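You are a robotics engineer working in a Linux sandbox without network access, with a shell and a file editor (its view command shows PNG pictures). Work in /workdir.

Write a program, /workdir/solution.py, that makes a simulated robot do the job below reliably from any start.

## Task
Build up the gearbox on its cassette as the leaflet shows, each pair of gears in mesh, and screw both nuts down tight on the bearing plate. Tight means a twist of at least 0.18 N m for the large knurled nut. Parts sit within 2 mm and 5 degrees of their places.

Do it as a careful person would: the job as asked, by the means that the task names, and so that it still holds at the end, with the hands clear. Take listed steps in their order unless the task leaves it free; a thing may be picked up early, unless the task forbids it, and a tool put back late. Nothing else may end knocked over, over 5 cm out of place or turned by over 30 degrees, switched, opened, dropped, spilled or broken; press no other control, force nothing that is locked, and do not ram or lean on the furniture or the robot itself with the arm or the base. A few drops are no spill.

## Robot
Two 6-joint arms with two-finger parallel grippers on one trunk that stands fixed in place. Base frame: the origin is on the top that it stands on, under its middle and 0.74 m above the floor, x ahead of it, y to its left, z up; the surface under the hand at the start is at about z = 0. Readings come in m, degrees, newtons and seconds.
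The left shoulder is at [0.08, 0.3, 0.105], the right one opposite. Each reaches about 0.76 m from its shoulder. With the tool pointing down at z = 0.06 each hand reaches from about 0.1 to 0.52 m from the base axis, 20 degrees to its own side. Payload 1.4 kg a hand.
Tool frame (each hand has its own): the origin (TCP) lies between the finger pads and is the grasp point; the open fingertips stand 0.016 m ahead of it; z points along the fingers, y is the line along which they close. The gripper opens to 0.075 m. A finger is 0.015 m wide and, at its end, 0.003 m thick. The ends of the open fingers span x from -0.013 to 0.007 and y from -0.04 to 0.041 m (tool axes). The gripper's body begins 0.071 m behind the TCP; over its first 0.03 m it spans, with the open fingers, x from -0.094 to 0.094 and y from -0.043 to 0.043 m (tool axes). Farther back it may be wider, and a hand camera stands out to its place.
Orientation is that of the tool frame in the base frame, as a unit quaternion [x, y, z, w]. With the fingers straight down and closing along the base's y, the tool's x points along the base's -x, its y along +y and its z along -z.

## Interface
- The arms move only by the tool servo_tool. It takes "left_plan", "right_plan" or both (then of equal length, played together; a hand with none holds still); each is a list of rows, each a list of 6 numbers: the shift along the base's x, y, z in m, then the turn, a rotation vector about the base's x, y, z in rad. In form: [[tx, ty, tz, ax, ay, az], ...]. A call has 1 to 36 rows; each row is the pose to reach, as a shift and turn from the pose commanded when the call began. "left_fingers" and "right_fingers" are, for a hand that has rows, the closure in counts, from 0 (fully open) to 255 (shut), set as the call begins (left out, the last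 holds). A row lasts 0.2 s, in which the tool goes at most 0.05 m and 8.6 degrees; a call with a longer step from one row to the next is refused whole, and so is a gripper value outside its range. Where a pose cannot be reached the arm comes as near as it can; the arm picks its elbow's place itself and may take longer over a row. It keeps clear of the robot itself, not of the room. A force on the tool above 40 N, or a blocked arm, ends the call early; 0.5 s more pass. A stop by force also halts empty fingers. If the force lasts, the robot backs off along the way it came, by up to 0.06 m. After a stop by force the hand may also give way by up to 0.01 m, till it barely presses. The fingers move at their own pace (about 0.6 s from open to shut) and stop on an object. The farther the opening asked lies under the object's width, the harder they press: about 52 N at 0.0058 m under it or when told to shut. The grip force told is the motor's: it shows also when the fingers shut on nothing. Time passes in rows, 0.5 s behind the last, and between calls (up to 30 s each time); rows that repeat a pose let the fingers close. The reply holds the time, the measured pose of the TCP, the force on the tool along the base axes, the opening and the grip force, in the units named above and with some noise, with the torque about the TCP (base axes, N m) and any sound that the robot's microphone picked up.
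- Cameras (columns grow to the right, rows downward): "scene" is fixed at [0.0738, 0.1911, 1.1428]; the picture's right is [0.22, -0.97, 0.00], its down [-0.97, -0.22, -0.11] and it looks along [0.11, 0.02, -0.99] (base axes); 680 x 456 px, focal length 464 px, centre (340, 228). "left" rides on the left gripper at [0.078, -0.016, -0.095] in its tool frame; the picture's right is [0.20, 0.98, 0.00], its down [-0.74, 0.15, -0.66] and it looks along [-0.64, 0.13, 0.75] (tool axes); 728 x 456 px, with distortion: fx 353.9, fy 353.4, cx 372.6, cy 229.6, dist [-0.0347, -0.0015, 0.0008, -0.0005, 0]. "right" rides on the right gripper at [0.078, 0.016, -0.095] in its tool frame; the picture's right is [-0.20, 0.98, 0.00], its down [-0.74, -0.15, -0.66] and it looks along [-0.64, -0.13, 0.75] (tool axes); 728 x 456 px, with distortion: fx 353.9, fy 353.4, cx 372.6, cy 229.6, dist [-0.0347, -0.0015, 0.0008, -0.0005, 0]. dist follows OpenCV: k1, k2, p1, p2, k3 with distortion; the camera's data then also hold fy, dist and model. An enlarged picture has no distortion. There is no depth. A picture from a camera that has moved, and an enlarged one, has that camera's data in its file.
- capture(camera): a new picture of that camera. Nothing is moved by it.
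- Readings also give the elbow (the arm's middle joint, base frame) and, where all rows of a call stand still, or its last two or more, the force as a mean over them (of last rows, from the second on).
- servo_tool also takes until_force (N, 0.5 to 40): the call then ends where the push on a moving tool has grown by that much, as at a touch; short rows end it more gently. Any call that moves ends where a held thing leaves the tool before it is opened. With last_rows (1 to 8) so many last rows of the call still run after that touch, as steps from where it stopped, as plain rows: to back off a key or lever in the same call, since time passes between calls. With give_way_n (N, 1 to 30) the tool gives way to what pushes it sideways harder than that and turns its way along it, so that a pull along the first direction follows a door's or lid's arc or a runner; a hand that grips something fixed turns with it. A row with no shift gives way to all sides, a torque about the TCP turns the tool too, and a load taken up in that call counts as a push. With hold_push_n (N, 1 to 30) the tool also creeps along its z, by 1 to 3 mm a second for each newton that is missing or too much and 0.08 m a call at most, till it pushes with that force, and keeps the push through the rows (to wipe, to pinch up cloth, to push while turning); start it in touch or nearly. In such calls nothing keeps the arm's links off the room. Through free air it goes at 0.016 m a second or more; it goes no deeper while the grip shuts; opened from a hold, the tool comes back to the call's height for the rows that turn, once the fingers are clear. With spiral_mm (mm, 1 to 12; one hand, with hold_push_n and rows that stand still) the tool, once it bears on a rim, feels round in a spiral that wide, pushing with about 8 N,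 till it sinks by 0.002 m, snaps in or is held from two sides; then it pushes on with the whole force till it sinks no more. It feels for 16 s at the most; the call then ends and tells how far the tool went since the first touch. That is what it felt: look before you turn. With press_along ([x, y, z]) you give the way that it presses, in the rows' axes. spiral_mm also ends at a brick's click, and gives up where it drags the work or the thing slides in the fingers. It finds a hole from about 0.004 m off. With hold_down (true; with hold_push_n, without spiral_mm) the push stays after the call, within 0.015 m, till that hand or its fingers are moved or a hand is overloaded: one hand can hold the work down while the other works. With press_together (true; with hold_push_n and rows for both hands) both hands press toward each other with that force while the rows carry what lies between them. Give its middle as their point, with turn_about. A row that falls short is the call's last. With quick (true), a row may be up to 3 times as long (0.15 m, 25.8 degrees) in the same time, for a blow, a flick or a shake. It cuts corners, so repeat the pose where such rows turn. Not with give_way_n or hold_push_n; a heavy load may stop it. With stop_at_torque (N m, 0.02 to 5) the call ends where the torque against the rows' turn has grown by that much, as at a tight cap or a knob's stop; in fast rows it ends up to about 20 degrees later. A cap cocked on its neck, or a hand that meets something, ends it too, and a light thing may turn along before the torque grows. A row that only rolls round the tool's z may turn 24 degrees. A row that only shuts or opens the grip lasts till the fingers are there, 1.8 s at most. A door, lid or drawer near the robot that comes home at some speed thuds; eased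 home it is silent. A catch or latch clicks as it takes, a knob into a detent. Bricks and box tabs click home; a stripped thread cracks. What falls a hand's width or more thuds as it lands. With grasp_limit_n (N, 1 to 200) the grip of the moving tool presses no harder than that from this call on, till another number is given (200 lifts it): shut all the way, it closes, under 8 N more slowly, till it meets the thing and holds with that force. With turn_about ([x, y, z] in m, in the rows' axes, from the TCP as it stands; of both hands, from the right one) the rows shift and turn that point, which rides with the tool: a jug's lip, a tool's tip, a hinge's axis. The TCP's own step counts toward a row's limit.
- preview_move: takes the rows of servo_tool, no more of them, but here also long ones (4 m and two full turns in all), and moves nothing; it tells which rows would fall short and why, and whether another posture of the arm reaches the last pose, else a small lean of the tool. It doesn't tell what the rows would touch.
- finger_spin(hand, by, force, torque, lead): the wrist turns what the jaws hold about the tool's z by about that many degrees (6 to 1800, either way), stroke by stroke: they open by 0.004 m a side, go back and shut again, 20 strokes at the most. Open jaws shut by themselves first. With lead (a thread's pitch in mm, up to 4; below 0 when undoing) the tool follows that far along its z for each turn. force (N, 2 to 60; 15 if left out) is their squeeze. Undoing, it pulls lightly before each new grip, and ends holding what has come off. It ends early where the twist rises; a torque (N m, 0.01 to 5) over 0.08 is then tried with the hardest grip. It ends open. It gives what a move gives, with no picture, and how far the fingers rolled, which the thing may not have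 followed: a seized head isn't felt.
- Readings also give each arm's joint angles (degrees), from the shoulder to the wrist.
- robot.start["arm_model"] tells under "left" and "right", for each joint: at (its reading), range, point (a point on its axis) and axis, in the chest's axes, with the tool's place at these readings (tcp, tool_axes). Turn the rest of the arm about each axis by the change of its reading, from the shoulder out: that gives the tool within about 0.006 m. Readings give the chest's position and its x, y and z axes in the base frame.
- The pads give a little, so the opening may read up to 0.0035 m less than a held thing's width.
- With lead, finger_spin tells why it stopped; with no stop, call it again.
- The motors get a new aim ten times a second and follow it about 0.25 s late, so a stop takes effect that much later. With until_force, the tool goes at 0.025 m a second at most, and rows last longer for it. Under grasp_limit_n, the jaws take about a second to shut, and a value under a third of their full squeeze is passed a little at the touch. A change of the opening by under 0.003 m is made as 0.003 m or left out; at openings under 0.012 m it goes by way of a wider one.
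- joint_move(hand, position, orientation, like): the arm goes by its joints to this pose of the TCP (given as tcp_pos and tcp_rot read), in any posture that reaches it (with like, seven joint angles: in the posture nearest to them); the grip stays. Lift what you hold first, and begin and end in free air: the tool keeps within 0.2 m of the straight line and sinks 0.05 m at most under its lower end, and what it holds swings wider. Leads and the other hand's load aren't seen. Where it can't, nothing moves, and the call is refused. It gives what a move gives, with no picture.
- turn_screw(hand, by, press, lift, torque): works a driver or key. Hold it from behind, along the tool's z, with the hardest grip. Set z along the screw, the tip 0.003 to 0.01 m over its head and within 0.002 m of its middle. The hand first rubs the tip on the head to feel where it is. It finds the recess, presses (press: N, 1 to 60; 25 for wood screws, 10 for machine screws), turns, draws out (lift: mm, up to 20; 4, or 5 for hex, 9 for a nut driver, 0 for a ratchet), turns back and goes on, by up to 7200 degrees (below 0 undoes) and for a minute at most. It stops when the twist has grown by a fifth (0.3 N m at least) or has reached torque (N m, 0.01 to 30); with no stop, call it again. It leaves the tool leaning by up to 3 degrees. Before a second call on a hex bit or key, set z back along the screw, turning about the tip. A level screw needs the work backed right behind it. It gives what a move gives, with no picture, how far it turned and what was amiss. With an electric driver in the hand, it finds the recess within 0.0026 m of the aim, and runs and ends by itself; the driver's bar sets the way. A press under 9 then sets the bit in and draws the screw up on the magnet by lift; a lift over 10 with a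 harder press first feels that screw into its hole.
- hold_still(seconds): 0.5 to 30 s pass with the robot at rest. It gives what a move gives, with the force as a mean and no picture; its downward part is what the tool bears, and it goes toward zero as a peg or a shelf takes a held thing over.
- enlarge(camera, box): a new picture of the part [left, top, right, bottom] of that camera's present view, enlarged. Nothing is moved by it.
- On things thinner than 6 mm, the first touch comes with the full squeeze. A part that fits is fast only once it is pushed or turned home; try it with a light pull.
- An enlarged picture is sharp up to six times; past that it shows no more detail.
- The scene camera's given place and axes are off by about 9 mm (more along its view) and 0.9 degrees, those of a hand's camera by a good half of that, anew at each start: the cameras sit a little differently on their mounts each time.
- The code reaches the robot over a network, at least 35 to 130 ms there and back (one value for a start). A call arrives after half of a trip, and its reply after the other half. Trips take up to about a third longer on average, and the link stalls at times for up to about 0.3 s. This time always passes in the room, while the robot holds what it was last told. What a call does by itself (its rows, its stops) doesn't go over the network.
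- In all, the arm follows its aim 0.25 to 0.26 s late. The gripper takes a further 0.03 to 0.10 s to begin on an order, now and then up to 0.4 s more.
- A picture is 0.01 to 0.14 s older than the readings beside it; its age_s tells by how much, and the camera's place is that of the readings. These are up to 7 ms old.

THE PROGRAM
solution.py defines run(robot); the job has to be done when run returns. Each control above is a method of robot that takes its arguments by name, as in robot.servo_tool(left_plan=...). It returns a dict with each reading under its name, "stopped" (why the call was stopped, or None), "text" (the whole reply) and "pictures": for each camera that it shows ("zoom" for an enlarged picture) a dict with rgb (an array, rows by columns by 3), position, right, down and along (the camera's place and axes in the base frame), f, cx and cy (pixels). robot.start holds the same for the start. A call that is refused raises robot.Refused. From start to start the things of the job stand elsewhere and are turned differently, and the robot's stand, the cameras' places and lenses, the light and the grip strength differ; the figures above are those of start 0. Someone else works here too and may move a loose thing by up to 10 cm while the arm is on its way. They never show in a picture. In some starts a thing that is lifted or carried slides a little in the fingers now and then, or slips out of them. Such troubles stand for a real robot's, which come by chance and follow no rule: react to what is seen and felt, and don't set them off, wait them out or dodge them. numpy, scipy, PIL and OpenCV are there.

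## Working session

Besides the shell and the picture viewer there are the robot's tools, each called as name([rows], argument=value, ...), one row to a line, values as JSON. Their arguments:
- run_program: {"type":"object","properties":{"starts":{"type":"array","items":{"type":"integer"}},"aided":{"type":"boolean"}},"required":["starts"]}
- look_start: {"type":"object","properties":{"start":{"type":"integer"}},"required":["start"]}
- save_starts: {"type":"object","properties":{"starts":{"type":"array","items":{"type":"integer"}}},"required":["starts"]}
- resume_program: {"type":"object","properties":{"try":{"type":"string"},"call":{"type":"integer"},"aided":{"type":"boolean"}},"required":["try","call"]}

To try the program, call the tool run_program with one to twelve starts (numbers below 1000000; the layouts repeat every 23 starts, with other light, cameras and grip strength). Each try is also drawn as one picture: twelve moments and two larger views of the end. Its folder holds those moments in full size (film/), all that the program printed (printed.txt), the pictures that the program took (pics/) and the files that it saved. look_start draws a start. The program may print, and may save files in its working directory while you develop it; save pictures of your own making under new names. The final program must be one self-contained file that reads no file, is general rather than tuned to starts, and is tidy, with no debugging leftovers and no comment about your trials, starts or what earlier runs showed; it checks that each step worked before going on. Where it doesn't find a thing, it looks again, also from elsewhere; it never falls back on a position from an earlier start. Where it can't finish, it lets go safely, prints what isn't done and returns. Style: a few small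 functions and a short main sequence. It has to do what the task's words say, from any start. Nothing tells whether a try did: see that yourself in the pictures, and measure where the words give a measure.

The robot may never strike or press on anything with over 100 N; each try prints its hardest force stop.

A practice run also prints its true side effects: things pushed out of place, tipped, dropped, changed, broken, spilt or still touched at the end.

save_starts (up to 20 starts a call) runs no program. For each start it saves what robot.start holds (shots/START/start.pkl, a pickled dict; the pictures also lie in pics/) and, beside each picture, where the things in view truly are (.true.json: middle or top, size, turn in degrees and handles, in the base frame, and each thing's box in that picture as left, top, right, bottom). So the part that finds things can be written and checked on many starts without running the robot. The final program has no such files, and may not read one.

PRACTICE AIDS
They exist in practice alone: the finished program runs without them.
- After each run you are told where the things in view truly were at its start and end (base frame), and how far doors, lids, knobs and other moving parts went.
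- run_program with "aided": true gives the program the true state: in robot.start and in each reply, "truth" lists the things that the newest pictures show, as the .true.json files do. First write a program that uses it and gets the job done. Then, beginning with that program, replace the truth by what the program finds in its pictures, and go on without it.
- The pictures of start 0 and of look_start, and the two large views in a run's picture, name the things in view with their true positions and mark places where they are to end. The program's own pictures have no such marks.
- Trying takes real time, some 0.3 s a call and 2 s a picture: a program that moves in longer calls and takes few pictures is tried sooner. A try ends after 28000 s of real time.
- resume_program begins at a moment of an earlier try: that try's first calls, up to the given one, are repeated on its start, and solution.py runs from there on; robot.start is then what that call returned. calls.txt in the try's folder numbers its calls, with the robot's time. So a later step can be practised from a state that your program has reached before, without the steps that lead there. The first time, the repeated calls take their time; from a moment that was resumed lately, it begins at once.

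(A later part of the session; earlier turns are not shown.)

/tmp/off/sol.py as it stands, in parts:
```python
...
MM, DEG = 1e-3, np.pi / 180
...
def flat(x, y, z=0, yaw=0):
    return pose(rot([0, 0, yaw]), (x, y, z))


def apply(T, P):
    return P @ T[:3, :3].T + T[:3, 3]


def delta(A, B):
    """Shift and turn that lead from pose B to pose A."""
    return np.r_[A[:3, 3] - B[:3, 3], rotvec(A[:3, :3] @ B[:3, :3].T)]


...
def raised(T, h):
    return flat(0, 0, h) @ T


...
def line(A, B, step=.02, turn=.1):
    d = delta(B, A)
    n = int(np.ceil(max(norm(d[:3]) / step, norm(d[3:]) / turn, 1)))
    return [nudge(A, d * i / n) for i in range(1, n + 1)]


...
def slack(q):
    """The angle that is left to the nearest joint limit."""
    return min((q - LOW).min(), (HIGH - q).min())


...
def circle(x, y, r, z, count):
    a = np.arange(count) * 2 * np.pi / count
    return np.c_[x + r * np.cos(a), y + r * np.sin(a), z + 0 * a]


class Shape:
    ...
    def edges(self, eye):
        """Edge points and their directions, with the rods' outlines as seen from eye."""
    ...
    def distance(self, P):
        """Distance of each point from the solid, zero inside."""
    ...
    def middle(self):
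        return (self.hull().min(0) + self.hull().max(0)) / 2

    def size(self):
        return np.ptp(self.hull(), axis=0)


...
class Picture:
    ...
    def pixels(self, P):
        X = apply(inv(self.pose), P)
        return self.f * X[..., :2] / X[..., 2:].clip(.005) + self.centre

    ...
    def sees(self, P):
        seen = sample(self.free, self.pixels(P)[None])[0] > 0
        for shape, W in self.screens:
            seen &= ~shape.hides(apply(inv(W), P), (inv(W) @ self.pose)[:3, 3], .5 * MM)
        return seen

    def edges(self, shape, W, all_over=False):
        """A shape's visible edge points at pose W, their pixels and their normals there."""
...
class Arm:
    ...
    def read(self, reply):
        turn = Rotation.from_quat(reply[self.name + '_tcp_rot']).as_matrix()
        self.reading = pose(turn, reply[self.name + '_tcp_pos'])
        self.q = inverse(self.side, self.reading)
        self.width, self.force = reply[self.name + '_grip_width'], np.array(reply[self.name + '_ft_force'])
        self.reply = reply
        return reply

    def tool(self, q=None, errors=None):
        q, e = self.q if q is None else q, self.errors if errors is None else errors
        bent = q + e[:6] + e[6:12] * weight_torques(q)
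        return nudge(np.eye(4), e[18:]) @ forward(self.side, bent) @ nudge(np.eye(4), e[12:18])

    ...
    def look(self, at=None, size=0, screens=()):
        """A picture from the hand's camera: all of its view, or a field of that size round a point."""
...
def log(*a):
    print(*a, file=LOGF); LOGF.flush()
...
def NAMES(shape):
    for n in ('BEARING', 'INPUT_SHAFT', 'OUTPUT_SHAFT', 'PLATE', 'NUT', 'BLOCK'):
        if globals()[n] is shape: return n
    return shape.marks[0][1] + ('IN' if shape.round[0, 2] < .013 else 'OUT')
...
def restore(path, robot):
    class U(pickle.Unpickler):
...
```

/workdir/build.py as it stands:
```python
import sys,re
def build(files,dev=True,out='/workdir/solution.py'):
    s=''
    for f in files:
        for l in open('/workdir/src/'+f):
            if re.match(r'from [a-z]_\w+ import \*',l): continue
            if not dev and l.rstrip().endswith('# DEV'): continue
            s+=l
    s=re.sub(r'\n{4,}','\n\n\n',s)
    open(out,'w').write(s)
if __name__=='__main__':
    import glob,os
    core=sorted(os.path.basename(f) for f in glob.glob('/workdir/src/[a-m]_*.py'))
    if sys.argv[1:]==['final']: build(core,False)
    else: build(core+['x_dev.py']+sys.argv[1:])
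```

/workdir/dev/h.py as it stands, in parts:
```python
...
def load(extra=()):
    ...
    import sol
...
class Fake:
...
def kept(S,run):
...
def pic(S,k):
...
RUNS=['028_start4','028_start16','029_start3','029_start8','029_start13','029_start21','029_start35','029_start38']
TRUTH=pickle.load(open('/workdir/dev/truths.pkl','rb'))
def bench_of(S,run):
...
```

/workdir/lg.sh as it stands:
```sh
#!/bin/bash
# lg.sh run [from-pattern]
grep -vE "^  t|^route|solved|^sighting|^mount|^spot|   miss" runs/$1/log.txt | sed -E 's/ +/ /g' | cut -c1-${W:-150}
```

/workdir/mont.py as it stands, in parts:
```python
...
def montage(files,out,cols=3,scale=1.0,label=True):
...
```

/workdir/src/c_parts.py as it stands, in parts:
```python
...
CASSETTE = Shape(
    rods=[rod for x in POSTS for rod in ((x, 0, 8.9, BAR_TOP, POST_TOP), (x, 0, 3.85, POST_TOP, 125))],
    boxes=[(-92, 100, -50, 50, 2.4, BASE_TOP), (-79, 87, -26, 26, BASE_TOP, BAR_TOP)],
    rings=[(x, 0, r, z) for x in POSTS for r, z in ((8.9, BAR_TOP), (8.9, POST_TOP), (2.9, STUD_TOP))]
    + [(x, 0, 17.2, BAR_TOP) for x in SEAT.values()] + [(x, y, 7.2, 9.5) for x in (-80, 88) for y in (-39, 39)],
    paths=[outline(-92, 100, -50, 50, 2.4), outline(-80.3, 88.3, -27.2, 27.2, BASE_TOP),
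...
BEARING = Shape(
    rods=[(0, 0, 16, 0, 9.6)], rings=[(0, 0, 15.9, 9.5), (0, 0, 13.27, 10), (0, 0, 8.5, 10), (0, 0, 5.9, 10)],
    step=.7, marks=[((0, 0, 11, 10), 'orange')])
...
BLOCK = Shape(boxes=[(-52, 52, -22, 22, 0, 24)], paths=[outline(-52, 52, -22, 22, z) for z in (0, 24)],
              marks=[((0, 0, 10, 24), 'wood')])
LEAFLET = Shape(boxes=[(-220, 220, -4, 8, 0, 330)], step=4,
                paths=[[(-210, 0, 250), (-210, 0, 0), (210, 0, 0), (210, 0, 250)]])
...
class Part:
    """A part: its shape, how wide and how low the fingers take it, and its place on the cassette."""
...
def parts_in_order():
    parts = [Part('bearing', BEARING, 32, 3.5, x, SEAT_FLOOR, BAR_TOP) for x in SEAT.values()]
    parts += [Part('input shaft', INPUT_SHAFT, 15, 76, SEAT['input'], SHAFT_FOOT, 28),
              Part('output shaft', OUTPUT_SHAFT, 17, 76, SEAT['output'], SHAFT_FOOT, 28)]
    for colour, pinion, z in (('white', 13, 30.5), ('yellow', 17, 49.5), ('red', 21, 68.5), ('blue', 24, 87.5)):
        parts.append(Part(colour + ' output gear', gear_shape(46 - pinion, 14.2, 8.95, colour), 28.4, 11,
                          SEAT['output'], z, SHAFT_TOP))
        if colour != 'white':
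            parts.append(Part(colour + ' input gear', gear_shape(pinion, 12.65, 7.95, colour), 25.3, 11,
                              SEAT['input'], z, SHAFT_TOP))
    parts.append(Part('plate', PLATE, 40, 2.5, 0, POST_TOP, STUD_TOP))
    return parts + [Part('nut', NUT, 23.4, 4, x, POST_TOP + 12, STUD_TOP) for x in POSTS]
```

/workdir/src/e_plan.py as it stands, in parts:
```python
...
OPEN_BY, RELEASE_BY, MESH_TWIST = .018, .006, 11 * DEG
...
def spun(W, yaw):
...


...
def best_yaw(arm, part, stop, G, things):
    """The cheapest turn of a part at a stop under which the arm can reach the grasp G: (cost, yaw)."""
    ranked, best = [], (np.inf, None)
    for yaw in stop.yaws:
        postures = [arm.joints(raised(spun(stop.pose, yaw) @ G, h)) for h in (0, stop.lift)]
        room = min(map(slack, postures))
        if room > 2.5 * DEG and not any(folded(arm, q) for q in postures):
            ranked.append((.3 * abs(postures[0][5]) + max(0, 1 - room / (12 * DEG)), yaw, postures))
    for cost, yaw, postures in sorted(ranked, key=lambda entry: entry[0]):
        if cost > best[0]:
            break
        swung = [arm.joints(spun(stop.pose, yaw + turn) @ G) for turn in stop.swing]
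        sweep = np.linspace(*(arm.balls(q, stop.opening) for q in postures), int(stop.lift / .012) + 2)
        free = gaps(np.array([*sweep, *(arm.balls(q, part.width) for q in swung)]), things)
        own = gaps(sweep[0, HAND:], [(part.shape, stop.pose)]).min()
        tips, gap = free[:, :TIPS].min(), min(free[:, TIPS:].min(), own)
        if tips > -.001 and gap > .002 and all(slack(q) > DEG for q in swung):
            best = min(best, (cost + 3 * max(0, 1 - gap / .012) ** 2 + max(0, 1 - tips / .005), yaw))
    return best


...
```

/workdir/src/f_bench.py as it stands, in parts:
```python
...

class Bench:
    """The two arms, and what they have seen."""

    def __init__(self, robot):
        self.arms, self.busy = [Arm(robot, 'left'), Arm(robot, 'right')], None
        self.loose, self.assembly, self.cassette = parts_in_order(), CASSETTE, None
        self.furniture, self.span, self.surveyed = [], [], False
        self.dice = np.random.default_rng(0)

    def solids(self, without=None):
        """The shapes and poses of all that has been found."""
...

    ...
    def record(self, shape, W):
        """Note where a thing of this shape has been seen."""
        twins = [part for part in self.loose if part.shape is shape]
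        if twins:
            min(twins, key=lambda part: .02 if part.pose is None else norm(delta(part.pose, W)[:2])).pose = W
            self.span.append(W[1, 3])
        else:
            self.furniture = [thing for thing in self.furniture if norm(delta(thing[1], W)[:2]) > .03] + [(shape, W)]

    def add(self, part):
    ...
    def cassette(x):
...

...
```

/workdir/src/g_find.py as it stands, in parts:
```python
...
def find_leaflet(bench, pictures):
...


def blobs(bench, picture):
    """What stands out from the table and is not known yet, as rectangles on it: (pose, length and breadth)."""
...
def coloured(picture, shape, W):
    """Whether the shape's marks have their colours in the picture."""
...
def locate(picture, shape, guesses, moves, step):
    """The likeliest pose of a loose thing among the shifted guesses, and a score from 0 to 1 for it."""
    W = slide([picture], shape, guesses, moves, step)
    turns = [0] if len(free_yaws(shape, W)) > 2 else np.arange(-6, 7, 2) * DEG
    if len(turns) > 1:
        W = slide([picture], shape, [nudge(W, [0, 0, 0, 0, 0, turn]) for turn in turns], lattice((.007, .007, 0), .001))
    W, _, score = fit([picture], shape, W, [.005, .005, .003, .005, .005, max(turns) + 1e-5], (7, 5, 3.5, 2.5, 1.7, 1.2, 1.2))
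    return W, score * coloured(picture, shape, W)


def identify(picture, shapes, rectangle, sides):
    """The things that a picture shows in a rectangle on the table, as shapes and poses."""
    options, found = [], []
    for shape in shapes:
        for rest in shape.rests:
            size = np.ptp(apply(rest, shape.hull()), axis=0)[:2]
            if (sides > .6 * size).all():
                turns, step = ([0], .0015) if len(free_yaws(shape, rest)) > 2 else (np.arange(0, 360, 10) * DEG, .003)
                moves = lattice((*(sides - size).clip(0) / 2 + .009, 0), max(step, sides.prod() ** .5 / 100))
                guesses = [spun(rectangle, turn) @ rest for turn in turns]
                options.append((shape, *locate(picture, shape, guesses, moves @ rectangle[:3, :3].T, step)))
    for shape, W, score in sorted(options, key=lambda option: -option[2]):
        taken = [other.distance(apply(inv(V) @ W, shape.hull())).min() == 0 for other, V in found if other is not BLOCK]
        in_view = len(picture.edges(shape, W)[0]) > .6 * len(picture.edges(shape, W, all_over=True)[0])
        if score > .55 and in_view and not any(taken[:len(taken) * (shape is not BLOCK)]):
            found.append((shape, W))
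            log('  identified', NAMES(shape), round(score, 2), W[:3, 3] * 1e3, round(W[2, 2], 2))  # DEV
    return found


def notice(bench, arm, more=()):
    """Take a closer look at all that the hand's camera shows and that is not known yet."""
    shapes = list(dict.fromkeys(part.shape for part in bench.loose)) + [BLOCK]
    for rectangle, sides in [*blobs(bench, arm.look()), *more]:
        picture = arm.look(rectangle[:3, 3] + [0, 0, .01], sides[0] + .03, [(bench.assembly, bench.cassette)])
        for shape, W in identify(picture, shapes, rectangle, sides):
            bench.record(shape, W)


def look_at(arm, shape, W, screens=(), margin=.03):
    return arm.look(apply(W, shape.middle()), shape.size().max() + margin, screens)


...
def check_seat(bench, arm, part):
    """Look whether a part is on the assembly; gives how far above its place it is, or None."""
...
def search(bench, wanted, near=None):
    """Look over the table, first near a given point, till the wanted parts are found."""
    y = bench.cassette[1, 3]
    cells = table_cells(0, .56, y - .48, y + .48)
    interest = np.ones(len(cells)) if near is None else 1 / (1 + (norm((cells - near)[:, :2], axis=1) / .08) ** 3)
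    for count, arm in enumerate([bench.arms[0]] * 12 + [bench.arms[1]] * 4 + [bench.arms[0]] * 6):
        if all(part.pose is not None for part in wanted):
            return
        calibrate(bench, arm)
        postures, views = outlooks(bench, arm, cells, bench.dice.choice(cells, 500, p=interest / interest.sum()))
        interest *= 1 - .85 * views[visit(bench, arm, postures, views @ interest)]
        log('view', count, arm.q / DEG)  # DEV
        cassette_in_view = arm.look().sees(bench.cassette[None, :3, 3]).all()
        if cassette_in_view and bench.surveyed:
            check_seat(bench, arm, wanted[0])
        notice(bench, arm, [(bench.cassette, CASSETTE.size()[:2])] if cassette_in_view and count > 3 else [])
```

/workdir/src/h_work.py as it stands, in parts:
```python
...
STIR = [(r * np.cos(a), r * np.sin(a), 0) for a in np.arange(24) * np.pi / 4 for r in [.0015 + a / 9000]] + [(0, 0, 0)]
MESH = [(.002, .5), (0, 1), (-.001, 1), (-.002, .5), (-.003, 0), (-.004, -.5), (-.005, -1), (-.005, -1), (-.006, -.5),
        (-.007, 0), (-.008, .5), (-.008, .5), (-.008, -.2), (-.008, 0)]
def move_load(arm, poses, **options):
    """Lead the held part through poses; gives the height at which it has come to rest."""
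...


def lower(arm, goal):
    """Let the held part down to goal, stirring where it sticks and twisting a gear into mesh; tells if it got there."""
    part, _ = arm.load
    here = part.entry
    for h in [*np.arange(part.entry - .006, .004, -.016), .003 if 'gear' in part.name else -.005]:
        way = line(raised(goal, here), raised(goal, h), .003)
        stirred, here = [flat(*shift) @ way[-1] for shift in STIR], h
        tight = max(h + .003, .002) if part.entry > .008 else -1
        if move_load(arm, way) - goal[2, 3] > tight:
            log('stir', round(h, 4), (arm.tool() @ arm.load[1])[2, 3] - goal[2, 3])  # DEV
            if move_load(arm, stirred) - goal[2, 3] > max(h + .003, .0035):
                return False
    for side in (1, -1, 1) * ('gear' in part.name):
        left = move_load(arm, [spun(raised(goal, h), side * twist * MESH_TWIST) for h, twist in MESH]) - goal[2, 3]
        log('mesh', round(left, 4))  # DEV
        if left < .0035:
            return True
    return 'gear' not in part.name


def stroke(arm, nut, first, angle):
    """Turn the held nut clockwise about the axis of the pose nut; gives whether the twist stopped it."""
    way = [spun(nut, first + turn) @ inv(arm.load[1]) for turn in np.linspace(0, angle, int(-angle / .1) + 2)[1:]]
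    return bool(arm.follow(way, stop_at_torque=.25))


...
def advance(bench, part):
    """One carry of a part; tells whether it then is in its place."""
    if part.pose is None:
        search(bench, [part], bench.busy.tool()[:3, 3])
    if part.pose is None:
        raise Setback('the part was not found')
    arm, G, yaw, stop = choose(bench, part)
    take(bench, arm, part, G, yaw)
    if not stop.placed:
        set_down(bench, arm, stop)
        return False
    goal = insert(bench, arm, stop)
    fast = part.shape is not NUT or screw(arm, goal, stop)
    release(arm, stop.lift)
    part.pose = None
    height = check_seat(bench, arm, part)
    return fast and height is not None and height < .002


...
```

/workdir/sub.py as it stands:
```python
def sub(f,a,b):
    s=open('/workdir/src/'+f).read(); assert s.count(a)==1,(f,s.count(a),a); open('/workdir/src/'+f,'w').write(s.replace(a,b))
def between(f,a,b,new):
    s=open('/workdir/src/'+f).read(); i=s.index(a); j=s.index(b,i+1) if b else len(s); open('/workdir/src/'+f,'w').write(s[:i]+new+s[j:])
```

```bash
cd /workdir; ./lg.sh 032_start0 | sed -n '151,185p'; echo; ./lg.sh 032_start7 | grep -v "^view" | head -90; grep -A22 "===== bearing call 200" runs/032_start0/log.txt | sed -E 's/ +/ /g' | cut -c1-130
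```

```text
found 0.67 [-0.99 3.9 -0.47 0.08 0.09 0. ]
in hand 0.7 [ 1.28 -0.39 0.25 0.29 0.41 -0. ]
in hand 0.65 [-0.12 -0.11 0.08 0.05 0. -0. ]
assembly 0.82 [-0.18 -0.01 -0.22 -0.01 -0.12 -0.12]
assembly 0.72 [ 0.27 1.07 -0.26 -0.07 -0.06 0.03]
seat output shaft 0.71 [-0.31 0.1 0.18 0.21 0.32 -0. ]
===== white output gear call 585 t 926.3 cpu 193
choose white output gear left cost 2.6 lean 20 placed
found 0.67 [-2.11 2.69 -0.97 0.1 0.26 -0. ]
in hand 0.67 [ 0.42 0.23 -0.31 0.21 0.23 -0. ]
in hand 0.69 [-0.09 -0. 0.08 -0.07 -0.13 0. ]
assembly 0.71 [-0.7 -0.46 0.63 0.01 0.06 -0.09]
mesh -0.0014
assembly 0.51 [-0.73 0.78 0.92 -0.01 -0.06 -0.12]
seat white output gear 0.72 [-0.04 -0.65 -0.92 0.83 0.14 0. ]
===== yellow output gear call 617 t 966.8 cpu 194
choose yellow output gear left cost 1.4 lean 10 placed
found 0.0 [ 1.01 4.36 -0.03 0.11 0.1 0. ]
SETBACK the part is not where it was
view 0 [ -23.36 -23.03 106.74 68.02 43.99 -105.51]
 identified yellowOUT 0.91 [ 175.86 -106.39 -2.63] 1.0
choose yellow output gear left cost 1.4 lean 10 placed
found 0.0 [ 0.85 2.95 -0.07 0.15 0.06 0. ]
SETBACK the part is not where it was
view 0 [-65.05 7.76 68.28 69.55 -4.9 101.42]
 identified yellowOUT 0.89 [ 177.78 -104.77 -3.47] 1.0
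choose yellow output gear left cost 1.4 lean 10 placed
found 0.0 [-2.47 1.26 0.75 0.11 0.11 0. ]
SETBACK the part is not where it was
view 0 [-23.34 -3.16 96.66 59.17 50.72 -95.3 ]
 identified yellowOUT 0.91 [ 174.85 -105.78 -2.85] 1.0
choose yellow output gear left cost 1.4 lean 10 placed
found 0.0 [1.72 2.46 0.24 0.14 0.06 0. ]
SETBACK the part is not where it was
view 0 [ -67.35 7.84 56.91 79.47 4.29 -109.07]

leaflet 0.8520994612272336 [ 0.53 0.09 -0. ]
 identified OUTPUT_SHAFT 0.79 [407.76 252.44 6.04] 1.0
 identified BLOCK 0.79 [422.68 275.69 0.01] 1.0
 identified whiteOUT 0.88 [181.25 169.4 -0.91] 1.0
 identified yellowIN 0.73 [395.39 169.06 0.6 ] 1.0
 identified BEARING 0.71 [203.68 80.95 4.22] 1.0
 identified NUT 0.69 [426.38 96.12 1.37] 1.0
 identified PLATE 0.92 [208.91 -12.43 1.45] 1.0
 identified BLOCK 0.61 [236.86 -8.97 -0.68] 1.0
 identified redOUT 0.72 [413.36 -21.08 -0.97] 1.0
 identified yellowOUT 0.9 [ 326.91 -131.72 -2.45] 1.0
 identified blueOUT 0.74 [ 312.58 -264.62 -1.59] 1.0
 identified redIN 0.72 [445.22 468.84 1.94] 1.0
 identified blueIN 0.82 [241.06 496.68 -0.58] 1.0
 identified BEARING 0.7 [176.73 276.79 3.83] 1.0
 identified INPUT_SHAFT 0.82 [258.35 280.34 2.92] 1.0
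 identified NUT 0.61 [ 460.85 -132.37 -0.14] 1.0
===== bearing call 87 t 160.2 cpu 41
choose bearing left cost 1.0 lean 0 placed
found 0.75 [-0.66 -0.53 -3.23 0.03 -0.01 0. ]
in hand 0.63 [-0.11 -0.04 -0.8 0.07 -0.13 0. ]
in hand 0.65 [ 0.19 -0.05 -0.16 0.19 0.38 -0. ]
assembly 0.74 [ 0.3 1.3 -0.38 0.19 0.02 0.21]
stir -0.005 0.0012842039411141704
assembly 0.73 [-0.41 0.94 0.59 0.14 -0. 0.08]
seat bearing 0.67 [-0.23 0.29 0.92 0.07 -0.06 -0. ]
===== bearing call 112 t 197.3 cpu 42
choose bearing left cost 1.6 lean 10 placed
found 0.74 [-1.98 -0.73 -1.44 -0. 0.03 0. ]
in hand 0.68 [-0.59 0. 0.34 -0.2 -0.06 -0. ]
in hand 0.69 [ 0.25 -0.03 -0.24 0.05 0.46 0. ]
assembly 0.79 [-1.53 1.59 0.71 0.17 0.39 0.06]
stir -0.005 -0.0009601595967718632
assembly 0.77 [-2.04 1.35 0.72 0.21 0.32 0.02]
seat bearing 0.7 [-0.38 -0.09 1.26 0.07 0.1 0. ]
===== input shaft call 137 t 234.3 cpu 44
choose input shaft left cost 0.2 lean 10 placed
found 0.81 [ 0.3 0.64 -0.72 0.04 0. -0. ]
in hand 0.78 [ 0.31 -0.18 0.76 0.04 0.07 -0. ]
in hand 0.77 [ 0.01 -0.04 -0.15 0.03 -0.07 -0. ]
assembly 0.79 [-0.13 -1.09 1.12 -0.06 -0.08 -0.03]
assembly 0.68 [ 0.71 -0.1 0.58 0.01 -0.1 0.04]
seat input shaft 0.75 [-0.29 0.05 0.32 0.19 0.25 0. ]
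===== output shaft call 162 t 264.2 cpu 46
choose output shaft left cost 0.2 lean 10 placed
found 0.63 [ 1.06 -0.06 0.03 0.05 0.03 0. ]
in hand 0.63 [-0.19 0.48 0.03 -0.36 0.27 0. ]
in hand 0.5 [ 0.28 0.17 -0.33 -0.14 0.03 0. ]
assembly 0.76 [-0.3 -1.27 0.89 -0.07 -0.04 -0.08]
assembly 0.65 [ 0.27 -0.37 0.4 -0.05 -0.05 0.03]
seat output shaft 0.6 [-0.29 0.36 -0. 0.24 0.32 -0. ]
===== white output gear call 189 t 292.5 cpu 48
choose white output gear left cost 2.6 lean 20 placed
found 0.68 [ 2.56 -1.02 3.01 -0.03 -0.08 0. ]
in hand 0.61 [-2.14 -0. 0.34 0.27 -0.7 -0. ]
in hand 0.68 [-0.6 0.09 0.81 -0.11 -0.23 0. ]
assembly 0.64 [ 0.6 -0.41 1.68 0.07 -0.06 0.04]
stir 0.003 0.006577684121280458
in hand 0.69 [ 0.15 0.03 -0.05 -0.05 0.47 0. ]
assembly 0.64 [ 0.27 -0.14 1.69 -0.11 0. 0.03]
stir 0.0335 0.03716080182093932
stir 0.003 0.006945432139200687
SETBACK the part sits badly in the fingers
in hand 0.61 [ 0.69 -0.08 -0.83 0.08 0.5 -0. ]
choose white output gear left cost 2.6 lean 20 placed
found 0.66 [ 0.24 -0.4 -0.17 0. -0.04 0. ]
in hand 0.64 [-0.34 -0.05 0.27 0.36 -0.07 -0. ]
in hand 0.67 [-0.66 0.13 0.89 -0.13 -0.37 0. ]
assembly 0.64 [ 0.32 0.26 2.17 -0.03 0.04 -0.02]
stir 0.0335 0.037288221603616195
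stir 0.0175 0.02073121392955858
mesh -0.002
assembly 0.45 [ 0.53 0.26 1.74 0.03 0.04 -0.08]
seat white output gear 0.71 [-0.39 -0.41 -0.67 0.51 -0.11 -0. ]
===== yellow output gear call 273 t 428.6 cpu 52
choose yellow output gear left cost 1.5 lean 20 placed
found 0.0 [0. 0.15 2.38 0.11 0.11 0. ]
SETBACK the part is not where it was
 identified yellowOUT 0.91 [ 328.64 -129.81 -2.53] 1.0
choose yellow output gear left cost 1.5 lean 20 placed
found 0.0 [-1.81 -1.47 1.84 0.13 0.09 0. ]
SETBACK the part is not where it was
assembly 0.81 [-0.66 -0.43 2.05 -0.13 -0.11 0.05]
seat yellow output gear 0.26 [-0.02 -0.26 -4.29 0.27 -0.12 0. ]
 identified yellowOUT 0.88 [ 328.45 -131.29 -1.25] 1.0
choose yellow output gear left cost 1.5 lean 20 placed
found 0.0 [-1.24 0.03 0.54 0.11 0.09 0. ]
SETBACK the part is not where it was
assembly 0.78 [-0.31 -0.08 2.15 -0.08 -0.01 0.11]
seat yellow output gear 0.14 [ 0.02 -0.06 0.84 -0.05 0.13 -0. ]
===== bearing call 200 t 353.7 cpu 90
choose bearing left cost 1.0 lean 0 placed
route 1 55
 t363.8 l [271.07 17.56 61.41] err [ 0.89 -0.16 6.85 -0.79 -0.31 -0.1 ] F [0.6 0.3 0. ] w50.2 g 0.1 {'left_fingers': 84} 
found 0.76 [-0.34 1.5 -4.71 0.05 0.02 -0. ]
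 t365.7 l [271.19 18.89 57.04] err [-0.21 -1.52 7.21 -0.43 -0.29 -0.16] F [ 0.2 -0.3 0.5] w50.2 g 0.1 
 t367.4 l [271.32 18.27 30.23] err [ 1.67 -1.24 5.38 -0.74 -0.38 0.06] F [0.1 0.2 1.3] w50.2 g 0.0 
 miss [ 0.82 -0.89 1.89 -0.25 -0.33 0.13]
 t368.6 l [270.56 18.61 22.95] err [ 1.58 -1.76 5.61 -0.68 -0.41 0.2 ] F [0.2 1. 1.8] w50.2 g 0.1 
 miss [ 0.06 -0.56 0.61 0.01 -0.09 0.14]
 t369.5 l [270.18 19.5 17.1 ] err [ 1.18 -1.5 4.22 -0.51 -0.45 0.28] F [ 0.2 -0.9 0.9] w50.2 g 0.1 
 miss [-0.32 0.34 -1.24 0.16 -0.04 0.14]
 t370.5 l [270.4 19.91 16.1 ] err [ 0.94 -0.98 2.23 -0.21 -0.19 0.11] F [-1.5 1. 0.1] w50.2 g 0.1 
 miss [-0.1 0.75 -2.24 0.32 0.26 -0.11]
 t371.4 l [270.19 19.63 16.19] err [ 0.46 -0.84 0.54 0.05 -0.24 -0.01] F [-0.8 1.7 0.6] w50.2 g 0.0 
 miss [-0.31 0.46 -2.15 0.32 0.01 -0.11]
 t373.0 l [270.69 19.42 16.2 ] err [ 0.31 -1.01 -1.17 0.12 -0.15 -0.17] F [-0.4 0.3 -1.1] w30.7 g 51.9 {'left_fingers': 255} 
 t374.1 l [269.9 22.06 51.87] err [-2.79 1.28 -7.54 0.73 0.54 0.13] F [-0.4 0.1 -2.3] w30.7 g 52.0 
in hand 0.69 [ 0.29 -0.02 -2.56 0.1 0.23 -0. ]
SETBACK the part sits badly in the fingers
 t375.2 l [270.3 22.07 51.77] err [-2.33 1.32 -7.64 0.79 0.37 0.1 ] F [ 0.4 0.5 -1.3] w30.7 g 51.7 
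route 0 3
 t376.8 l [271.08 19.3 51.8 ] err [-1.18 -0.65 -0.41 -0.09 0.55 -0.05] F [ 1.2 -1.7 0.4] w30.7 g 52.0 
```

```bash
cd /workdir; ls runs/032_start0/v*take_yellow* | head -2; python3 mont.py view/a.png 2 0.8 $(ls runs/032_start0/v*take_yellow* | head -2) $(ls runs/032_start7/v*take_yellow* | head -1) $(ls runs/032_start7/v*hand_white* | head -1)
```

```text
runs/032_start0/v066_take_yellow_output_gear.jpg
runs/032_start0/v067_take_yellow_output_gear.jpg
```

View /workdir/view/a.png

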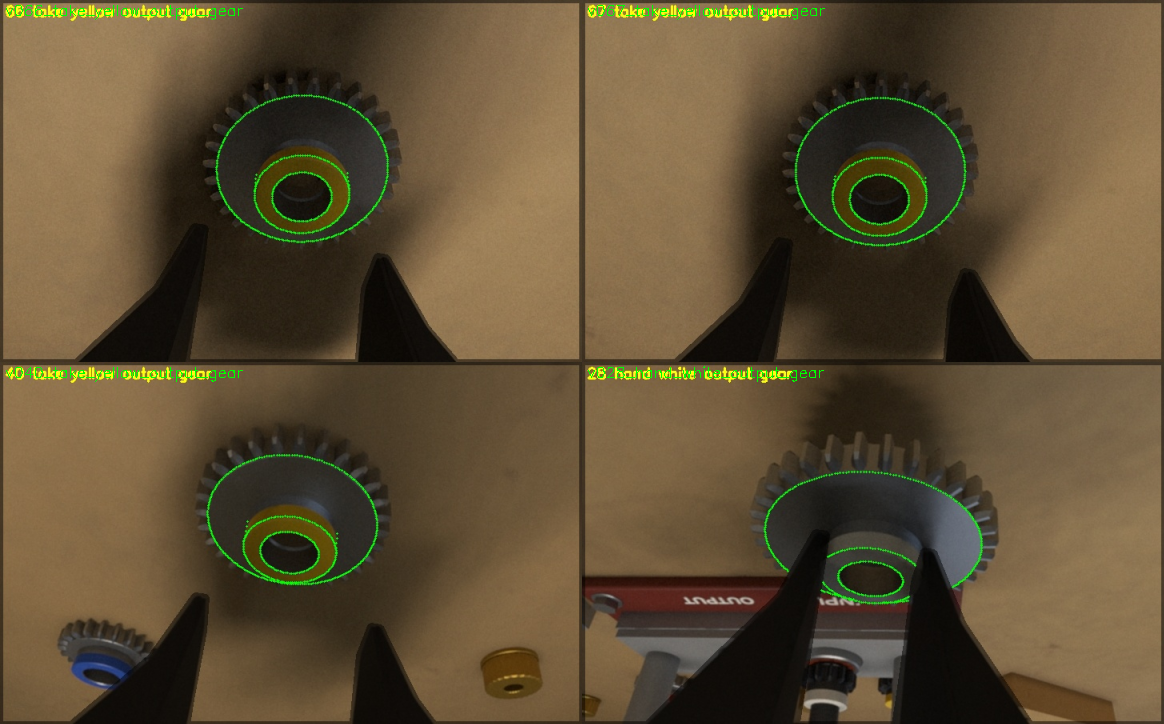

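```bash
cd /workdir; cat >> dev/h.py <<'E'
def state(S,run,call=None):
    n=int(run.split('start')[1]); fs=sorted(glob.glob('/workdir/runs/%s/state_*.pkl'%run),key=lambda f:int(f.split('_')[-1][:-4]))
    return S.restore(fs[0] if call is None else '/workdir/runs/%s/state_%d.pkl'%(run,call),Fake(n))
E
cat > dev/k3.py <<'E'
from h import *
S=load(); import mont
run='032_start0'; b=state(S,run); K,_=kept(S,run)
tgt=np.array(eval(sys.argv[1])); ims=[]
for k in K[26:125]:
    p=pic(S,k); u=p.pixels(tgt[None])[0]
    if p.sees(tgt[None])[0] and (k['at'] is None or np.linalg.norm(k['at'][:2]-tgt[:2])<.12):
        print(k['n'],k['arm'],u,k['at'],k['size']); im=p.rgb[...,::-1].copy(); cv2.circle(im,tuple(int(v) for v in u),30,(0,255,0)); cv2.putText(im,str(k['n']),(5,25),0,.8,(0,255,0),2); ims.append(im)
mont.montage(ims[:9],'/workdir/view/a.png',3,.6)
E
cd dev; python3 k3.py "[.55,-.15,.01]"
```

```text
50 left [196.2 270.4] None 0
51 left [196.2 270.4] None 0
61 left [137.04 163.53] None 0
62 left [137.04 163.53] None 0
68 left [254.95 249.64] None 0
69 left [254.95 249.64] None 0
77 left [547.18 141.26] None 0
78 left [547.18 141.26] None 0
81 left [112.2  271.57] None 0
82 left [112.2  271.57] None 0
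```

View /workdir/view/a.png

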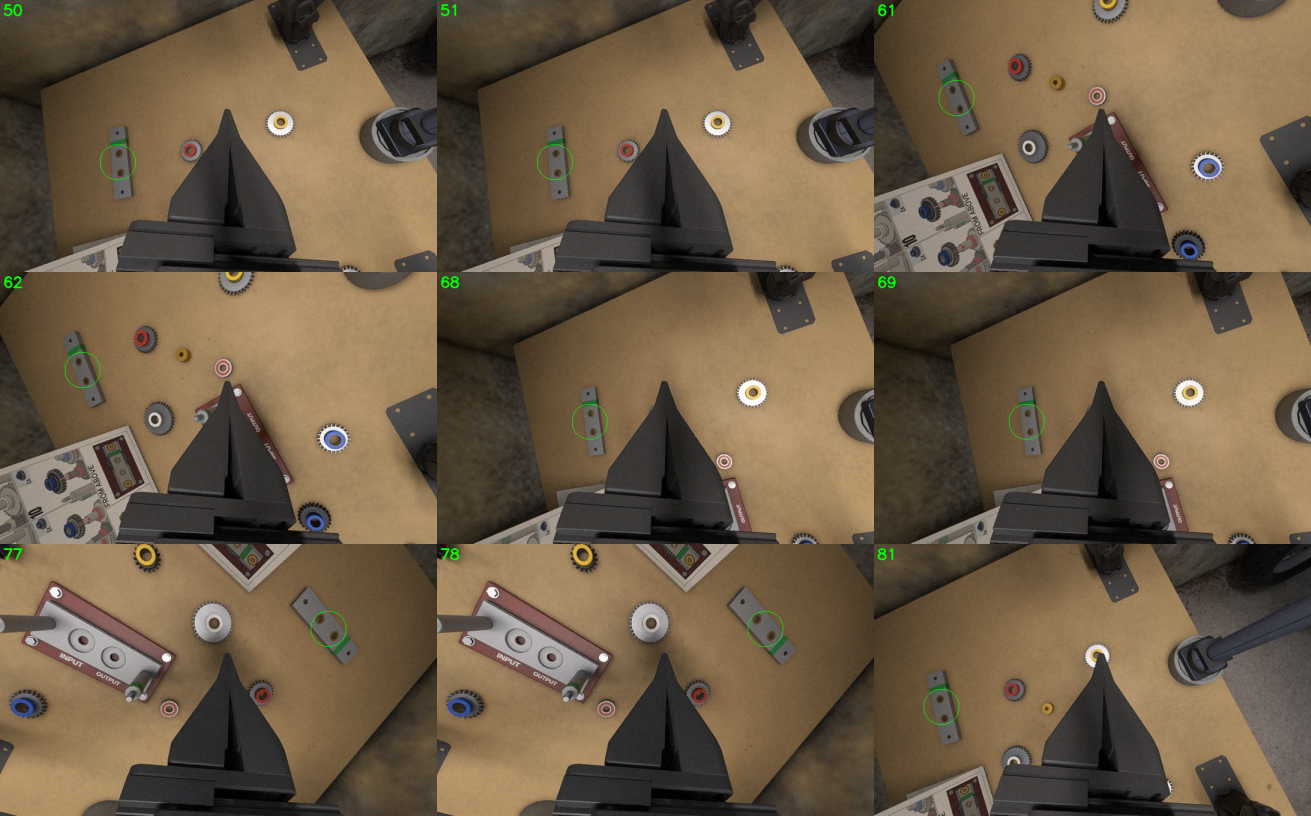

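```bash
cd /workdir/dev; python3 k3.py "[.446,.33,.03]"
```

```text
38 left [338.26  41.81] None 0
39 left [338.26  41.81] None 0
47 left [132.11  26.49] [0.38 0.29 0.01] 0.11121150732040405
48 left [723.34 192.43] [0.48 0.38 0.01] 0.04969616860151291
49 left [440.23  92.97] [0.47 0.35 0.01] 0.15284184247255325
52 left [467.43 182.22] None 0
53 left [467.43 182.22] None 0
63 left [205.46  82.83] None 0
64 left [205.46  82.83] None 0
73 left [473.59 213.41] None 0
74 left [473.59 213.41] None 0
76 left [196.92  82.18] [0.5  0.29 0.01] 0.08899723991751671
83 right [360.83  47.39] None 0
85 right [298.53  16.92] None 0
87 right [651.38  76.53] None 0
91 right [434.66  79.86] None 0
93 right [318.5  175.68] None 0
95 right [202.53 129.44] None 0
97 right [424.46 101.2 ] None 0
99 right [295.96  80.91] None 0
101 right [468.96 121.54] None 0
103 right [394.38 198.46] None 0
113 right [457.28 335.58] None 0
114 right [457.28 335.58] None 0
115 right [436.55 119.97] None 0
116 right [436.55 119.97] None 0
124 left [491.96 154.13] None 0
125 left [491.96 154.13] None 0
```

View /workdir/view/a.png

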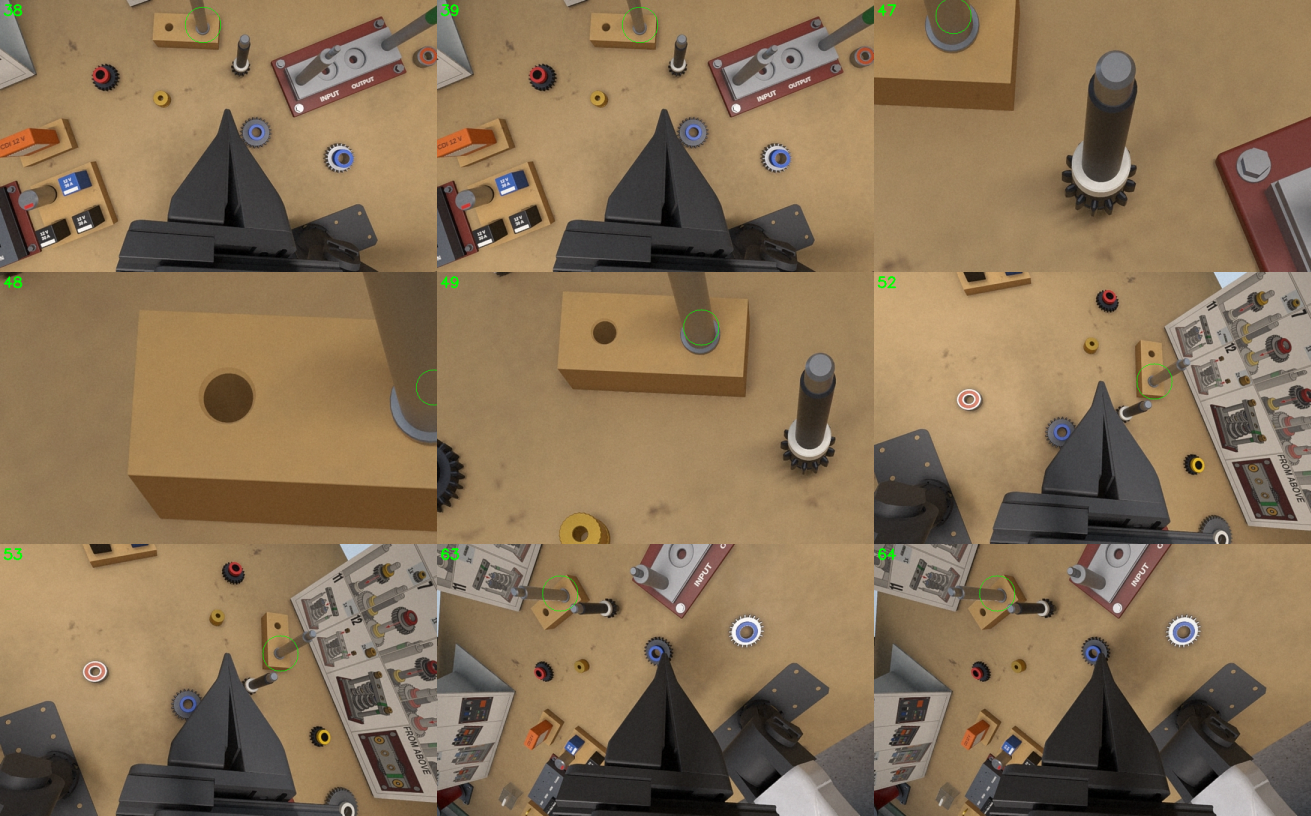

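```bash
cd /workdir; python3 - <<'E'
from sub import *
sub('c_parts.py','boxes=[(-220, 220, -4, 8, 0, 330)]','boxes=[(-220, 220, 0, 10, 0, 330)]')
sub('c_parts.py',"Part('bearing', BEARING, 32, 3.5,","Part('bearing', BEARING, 32, 4,")
sub('e_plan.py','''        if tips > -.001 and gap > .002 and all(slack(q) > DEG for q in swung):
            best = min(best, (cost + 3 * max(0, 1 - gap / .012) ** 2 + max(0, 1 - tips / .005), yaw))''',
'''        if tips > -.003 and gap > 0 and all(slack(q) > DEG for q in swung):
            cost += 3 * max(0, 1 - gap / .012) ** 2 + max(0, 1 - tips / .005) + 10 * (tips < -.001 or gap < .002)
            best = min(best, (cost, yaw))''')
sub('g_find.py','''    return W, score * coloured(picture, shape, W)''','''    return W, score''')
between('g_find.py','''    for shape, W, score in sorted(options''','def look_at','''    for shape, W, score in sorted(options, key=lambda option: -option[2]):
        in_view = len(picture.edges(shape, W)[0]) > .6 * len(picture.edges(shape, W, all_over=True)[0])
        if score > .55 and in_view and coloured(picture, shape, W) and not any(clash((shape, W), thing) for thing in found):
            found.append((shape, W))
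            log('  identified', NAMES(shape), round(score, 2), W[:3, 3] * 1e3, round(W[2, 2], 2))  # DEV
    return found


def notice(bench, arm, thorough=False):
    """Take a closer look at all unknown things in the hand's view; if thorough, also at what parts may stand on."""
    view, shapes = arm.look(), list(dict.fromkeys(part.shape for part in bench.loose)) + [BLOCK]
    holders = [(CASSETTE, bench.cassette)] + [thing for thing in bench.furniture if thing[0] is BLOCK]
    holders = [(W, shape.size()[:2] + .02) for shape, W in holders if thorough and view.sees(W[None, :3, 3])[0]]
    for rectangle, sides in [*blobs(bench, view), *holders]:
        picture = arm.look(rectangle[:3, 3] + [0, 0, .02], sides[0] + .04, [(bench.assembly, bench.cassette)])
        for shape, W in identify(picture, shapes, rectangle, sides):
            if not clash((shape, W), (bench.assembly, bench.cassette)):
                bench.record(shape, W)


''')
between('g_find.py','''        cassette_in_view =''',None,'''        if bench.surveyed and arm.look().sees(bench.cassette[None, :3, 3])[0]:
            check_seat(bench, arm, wanted[0])
        notice(bench, arm, thorough=count > 3)
''')
sub('f_bench.py','''class Bench:''','''def clash(a, b):
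    """Whether the middle of one of two things lies in the other one."""
    return any(shape.distance(apply(inv(W) @ V, other.middle()[None]))[0] < .002 for (shape, W), (other, V) in ((a, b), (b, a)))


class Bench:''')
sub('f_bench.py','''        twins = [part for part in self.loose if part.shape is shape]
        if twins:''','''        twins = [part for part in self.loose if part.shape is shape]
        self.furniture = [thing for thing in self.furniture if thing[0] is not BLOCK or not clash(thing, (shape, W))]
        if twins:''')
sub('f_bench.py','''        else:
            self.furniture = [thing for thing in self.furniture if norm(delta(thing[1], W)[:2]) > .03] + [(shape, W)]''','''        elif not any(clash(thing, (shape, W)) for thing in self.solids()):
            self.furniture.append((shape, W))''')
between('h_work.py','def lower','def stroke','''def lower(arm, goal):
    """Let the held part down to goal, stirring where it sticks and twisting a gear into mesh; tells if it got there."""
    part, _ = arm.load
    here, gear = part.entry, 'gear' in part.name
    for h in [*np.arange(part.entry - .008, .009, -.017), .009 if gear else -.005]:
        way = line(raised(goal, here), raised(goal, h), .003)
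        here, limit = h, goal[2, 3] + max(h + .005, .003)
        if move_load(arm, way) > limit or part.shape is BEARING:
            log('stir', round(h, 4), round((arm.tool() @ arm.load[1] - goal)[2, 3], 4))  # DEV
            if move_load(arm, [flat(*shift) @ way[-1] for shift in STIR]) > limit:
                return False
    for side in (1, -1, 1) * gear:
        left = move_load(arm, [spun(raised(goal, h), side * twist * MESH_TWIST) for h, twist in MESH]) - goal[2, 3]
        log('mesh', round(left, 4))  # DEV
        if left < .0035:
            return True
    return not gear


''')
sub('h_work.py','MESH = [(.002, .5),','MESH = [(.006, 0), (.004, 0), (.002, .5),')
sub('h_work.py','height < .002','height < .003')
E
cat > dev/miss.py <<'E'
import sys,re,numpy as np
np.set_printoptions(precision=2,suppress=True,linewidth=170)
for run in sys.argv[1:]:
    L=open('/workdir/runs/%s/log.txt'%run).read().split('\n'); seqs=[];cur=[]
    for i,l in enumerate(L):
        if l.startswith('   miss'):
            cur.append(np.array(l[l.index('[')+1:l.index(']')].split(),float))
            if not (i+2<len(L) and L[i+2].startswith('   miss')): seqs.append(cur); cur=[]
    F=np.array([s[-1] for s in seqs]); print(run,len(F),'steps',np.mean([len(s) for s in seqs]).round(1),'mean',F.mean(0),'rms',np.sqrt((F**2).mean(0)),'max xy',np.hypot(F[:,0],F[:,1]).max().round(1),'z',F[:,2].min(),F[:,2].max())
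    if len(sys.argv)==2:
        for s in seqs: print(' '.join('%5.1f,%4.1f'%(np.hypot(*m[:2]),m[2]) for m in s))
E
python3 dev/miss.py 032_start0; python3 dev/miss.py 032_start7
cat > dev/k4.py <<'E'
from h import *
S=load()
for run in RUNS+['032_start0','032_start7']:
    if run[:3]=='032':
        b=state(S,run); K,_=kept(S,run); arms={a.name:a for a in b.arms}
        for k in K: k['pose']=arms[k['arm']].tool(k['q'])@arms[k['arm']].mount
        ks=[k for k,n in zip(K[:40],K[1:]) if k['at'] is None and n['size']==.22]
    else:
        b,K,_=bench_of(S,run); ks=[k for k in K if k['tag']=='cal' and k['at'] is None]
    b.furniture=[]; S.find_leaflet(b,[pic(S,k) for k in ks]); t=[x for x in TRUTH[int(run.split('start')[1])%23] if x['name']=='gearbox leaflet'][0]
    print(run,len(ks),open('/tmp/off/log.txt').read().split('\n')[-2],t['centre'][0]-.0965,t['centre'][1])
E
cd dev; python3 k4.py
```

```text
032_start0 12 steps 3.9 mean [-0.13  0.05 -0.48  0.04  0.06 -0.04] rms [0.45 0.29 1.1  0.17 0.18 0.15] max xy 0.9 z -2.15 0.98
  1.2, 1.9   0.6, 0.6   0.5,-1.2   0.8,-2.2   0.6,-2.1
  0.9, 2.4   0.9,-0.6   1.5, 0.8   0.5,-1.5   0.5,-1.4
  1.5, 1.5   0.5, 0.2   0.1, 1.0
  0.8, 2.1   1.0,-1.0   0.8, 0.3
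  0.1, 0.8   0.2,-0.8   0.3, 0.2
  1.5, 0.7   1.9, 0.1   0.9,-0.1
  1.1, 1.6   0.6, 1.3   1.0, 0.1   0.5,-1.6   0.5,-1.7
  0.7,-2.1   0.6,-0.8   0.0, 1.3   0.6,-0.6
  1.4,-2.1   0.9, 0.1   0.6, 1.5   0.3,-0.1
  1.4,-2.6   0.5,-0.4   0.6, 1.0
  0.4, 1.4   1.5, 2.3   0.4,-1.7   0.3,-1.5   0.3,-1.5
  3.9,-3.2   1.6,-2.1   0.5, 1.8   0.5,-0.6
032_start7 14 steps 3.1 mean [-0.11 -0.05 -0.02  0.07  0.05 -0.01] rms [0.41 0.41 0.64 0.16 0.1  0.13] max xy 0.9 z -1.18 0.9
  0.7, 1.1   0.8, 0.3   1.1, 0.1   0.8,-0.8
  1.6, 0.9   1.4, 0.2   0.4, 0.9
  0.5, 0.3   0.1, 0.1   0.3,-0.1
  1.5, 0.8   0.5, 0.2   0.7, 0.3
  0.9, 1.2   0.4,-0.5   0.9, 0.1
  1.2,-3.0   0.6, 0.3   0.9,-1.2
  0.8,-0.6   0.5,-1.1   0.6,-0.3
  1.1,-2.9   0.7,-1.1   0.6,-0.6
  0.9,-0.1   1.0, 0.2   0.4, 0.5
  3.1,-5.5   0.4,-0.8   0.3,-0.7
  2.2,-6.2   0.9,-0.7   0.4, 0.8
  4.8,-2.7   1.0,-0.8   0.4, 0.9
  1.0, 1.3   0.3,-0.5   0.2, 0.3
  2.2,-6.1   0.8,-1.1   1.6,-0.5   0.7,-0.2
028_start4 11 leaflet 0.7355872089111274 [0.49 0.11 0.  ] 0.48449999999999993 0.108
028_start16 11 leaflet 0.7158288142245267 [ 0.46 -0.22  0.  ] 0.4645 -0.229
029_start3 11 leaflet 0.7594805668737225 [0.52 0.22 0.  ] 0.5175 0.232Traceback (most recent call last):
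  File "/workdir/dev/k4.py", line 10, in <module>
    b.furniture=[]; S.find_leaflet(b,[pic(S,k) for k in ks]); t=[x for x in TRUTH[int(run.split('start')[1])%23] if x['name']=='gearbox leaflet'][0]
                                                                ~~~~~~~~~~~~~~~~~~~~~~~~~~~~~~~~~~~~~~~~~~~~~~~~~~~~~~~~~~~~~~~~~~~~~~~~~~~~~~~~~^^^
IndexError: list index out of range
```

```bash
cd /workdir/dev; timeout 280 python3 k2.py 0 2>&1 | tail -3;  timeout 280 python3 k2.py 0 search 2>&1 | tail -5; cd ..; python3 build.py
```

```text
plate 49 477 3.1
nut 75 694 1.7
nut 75 911 1.9
```

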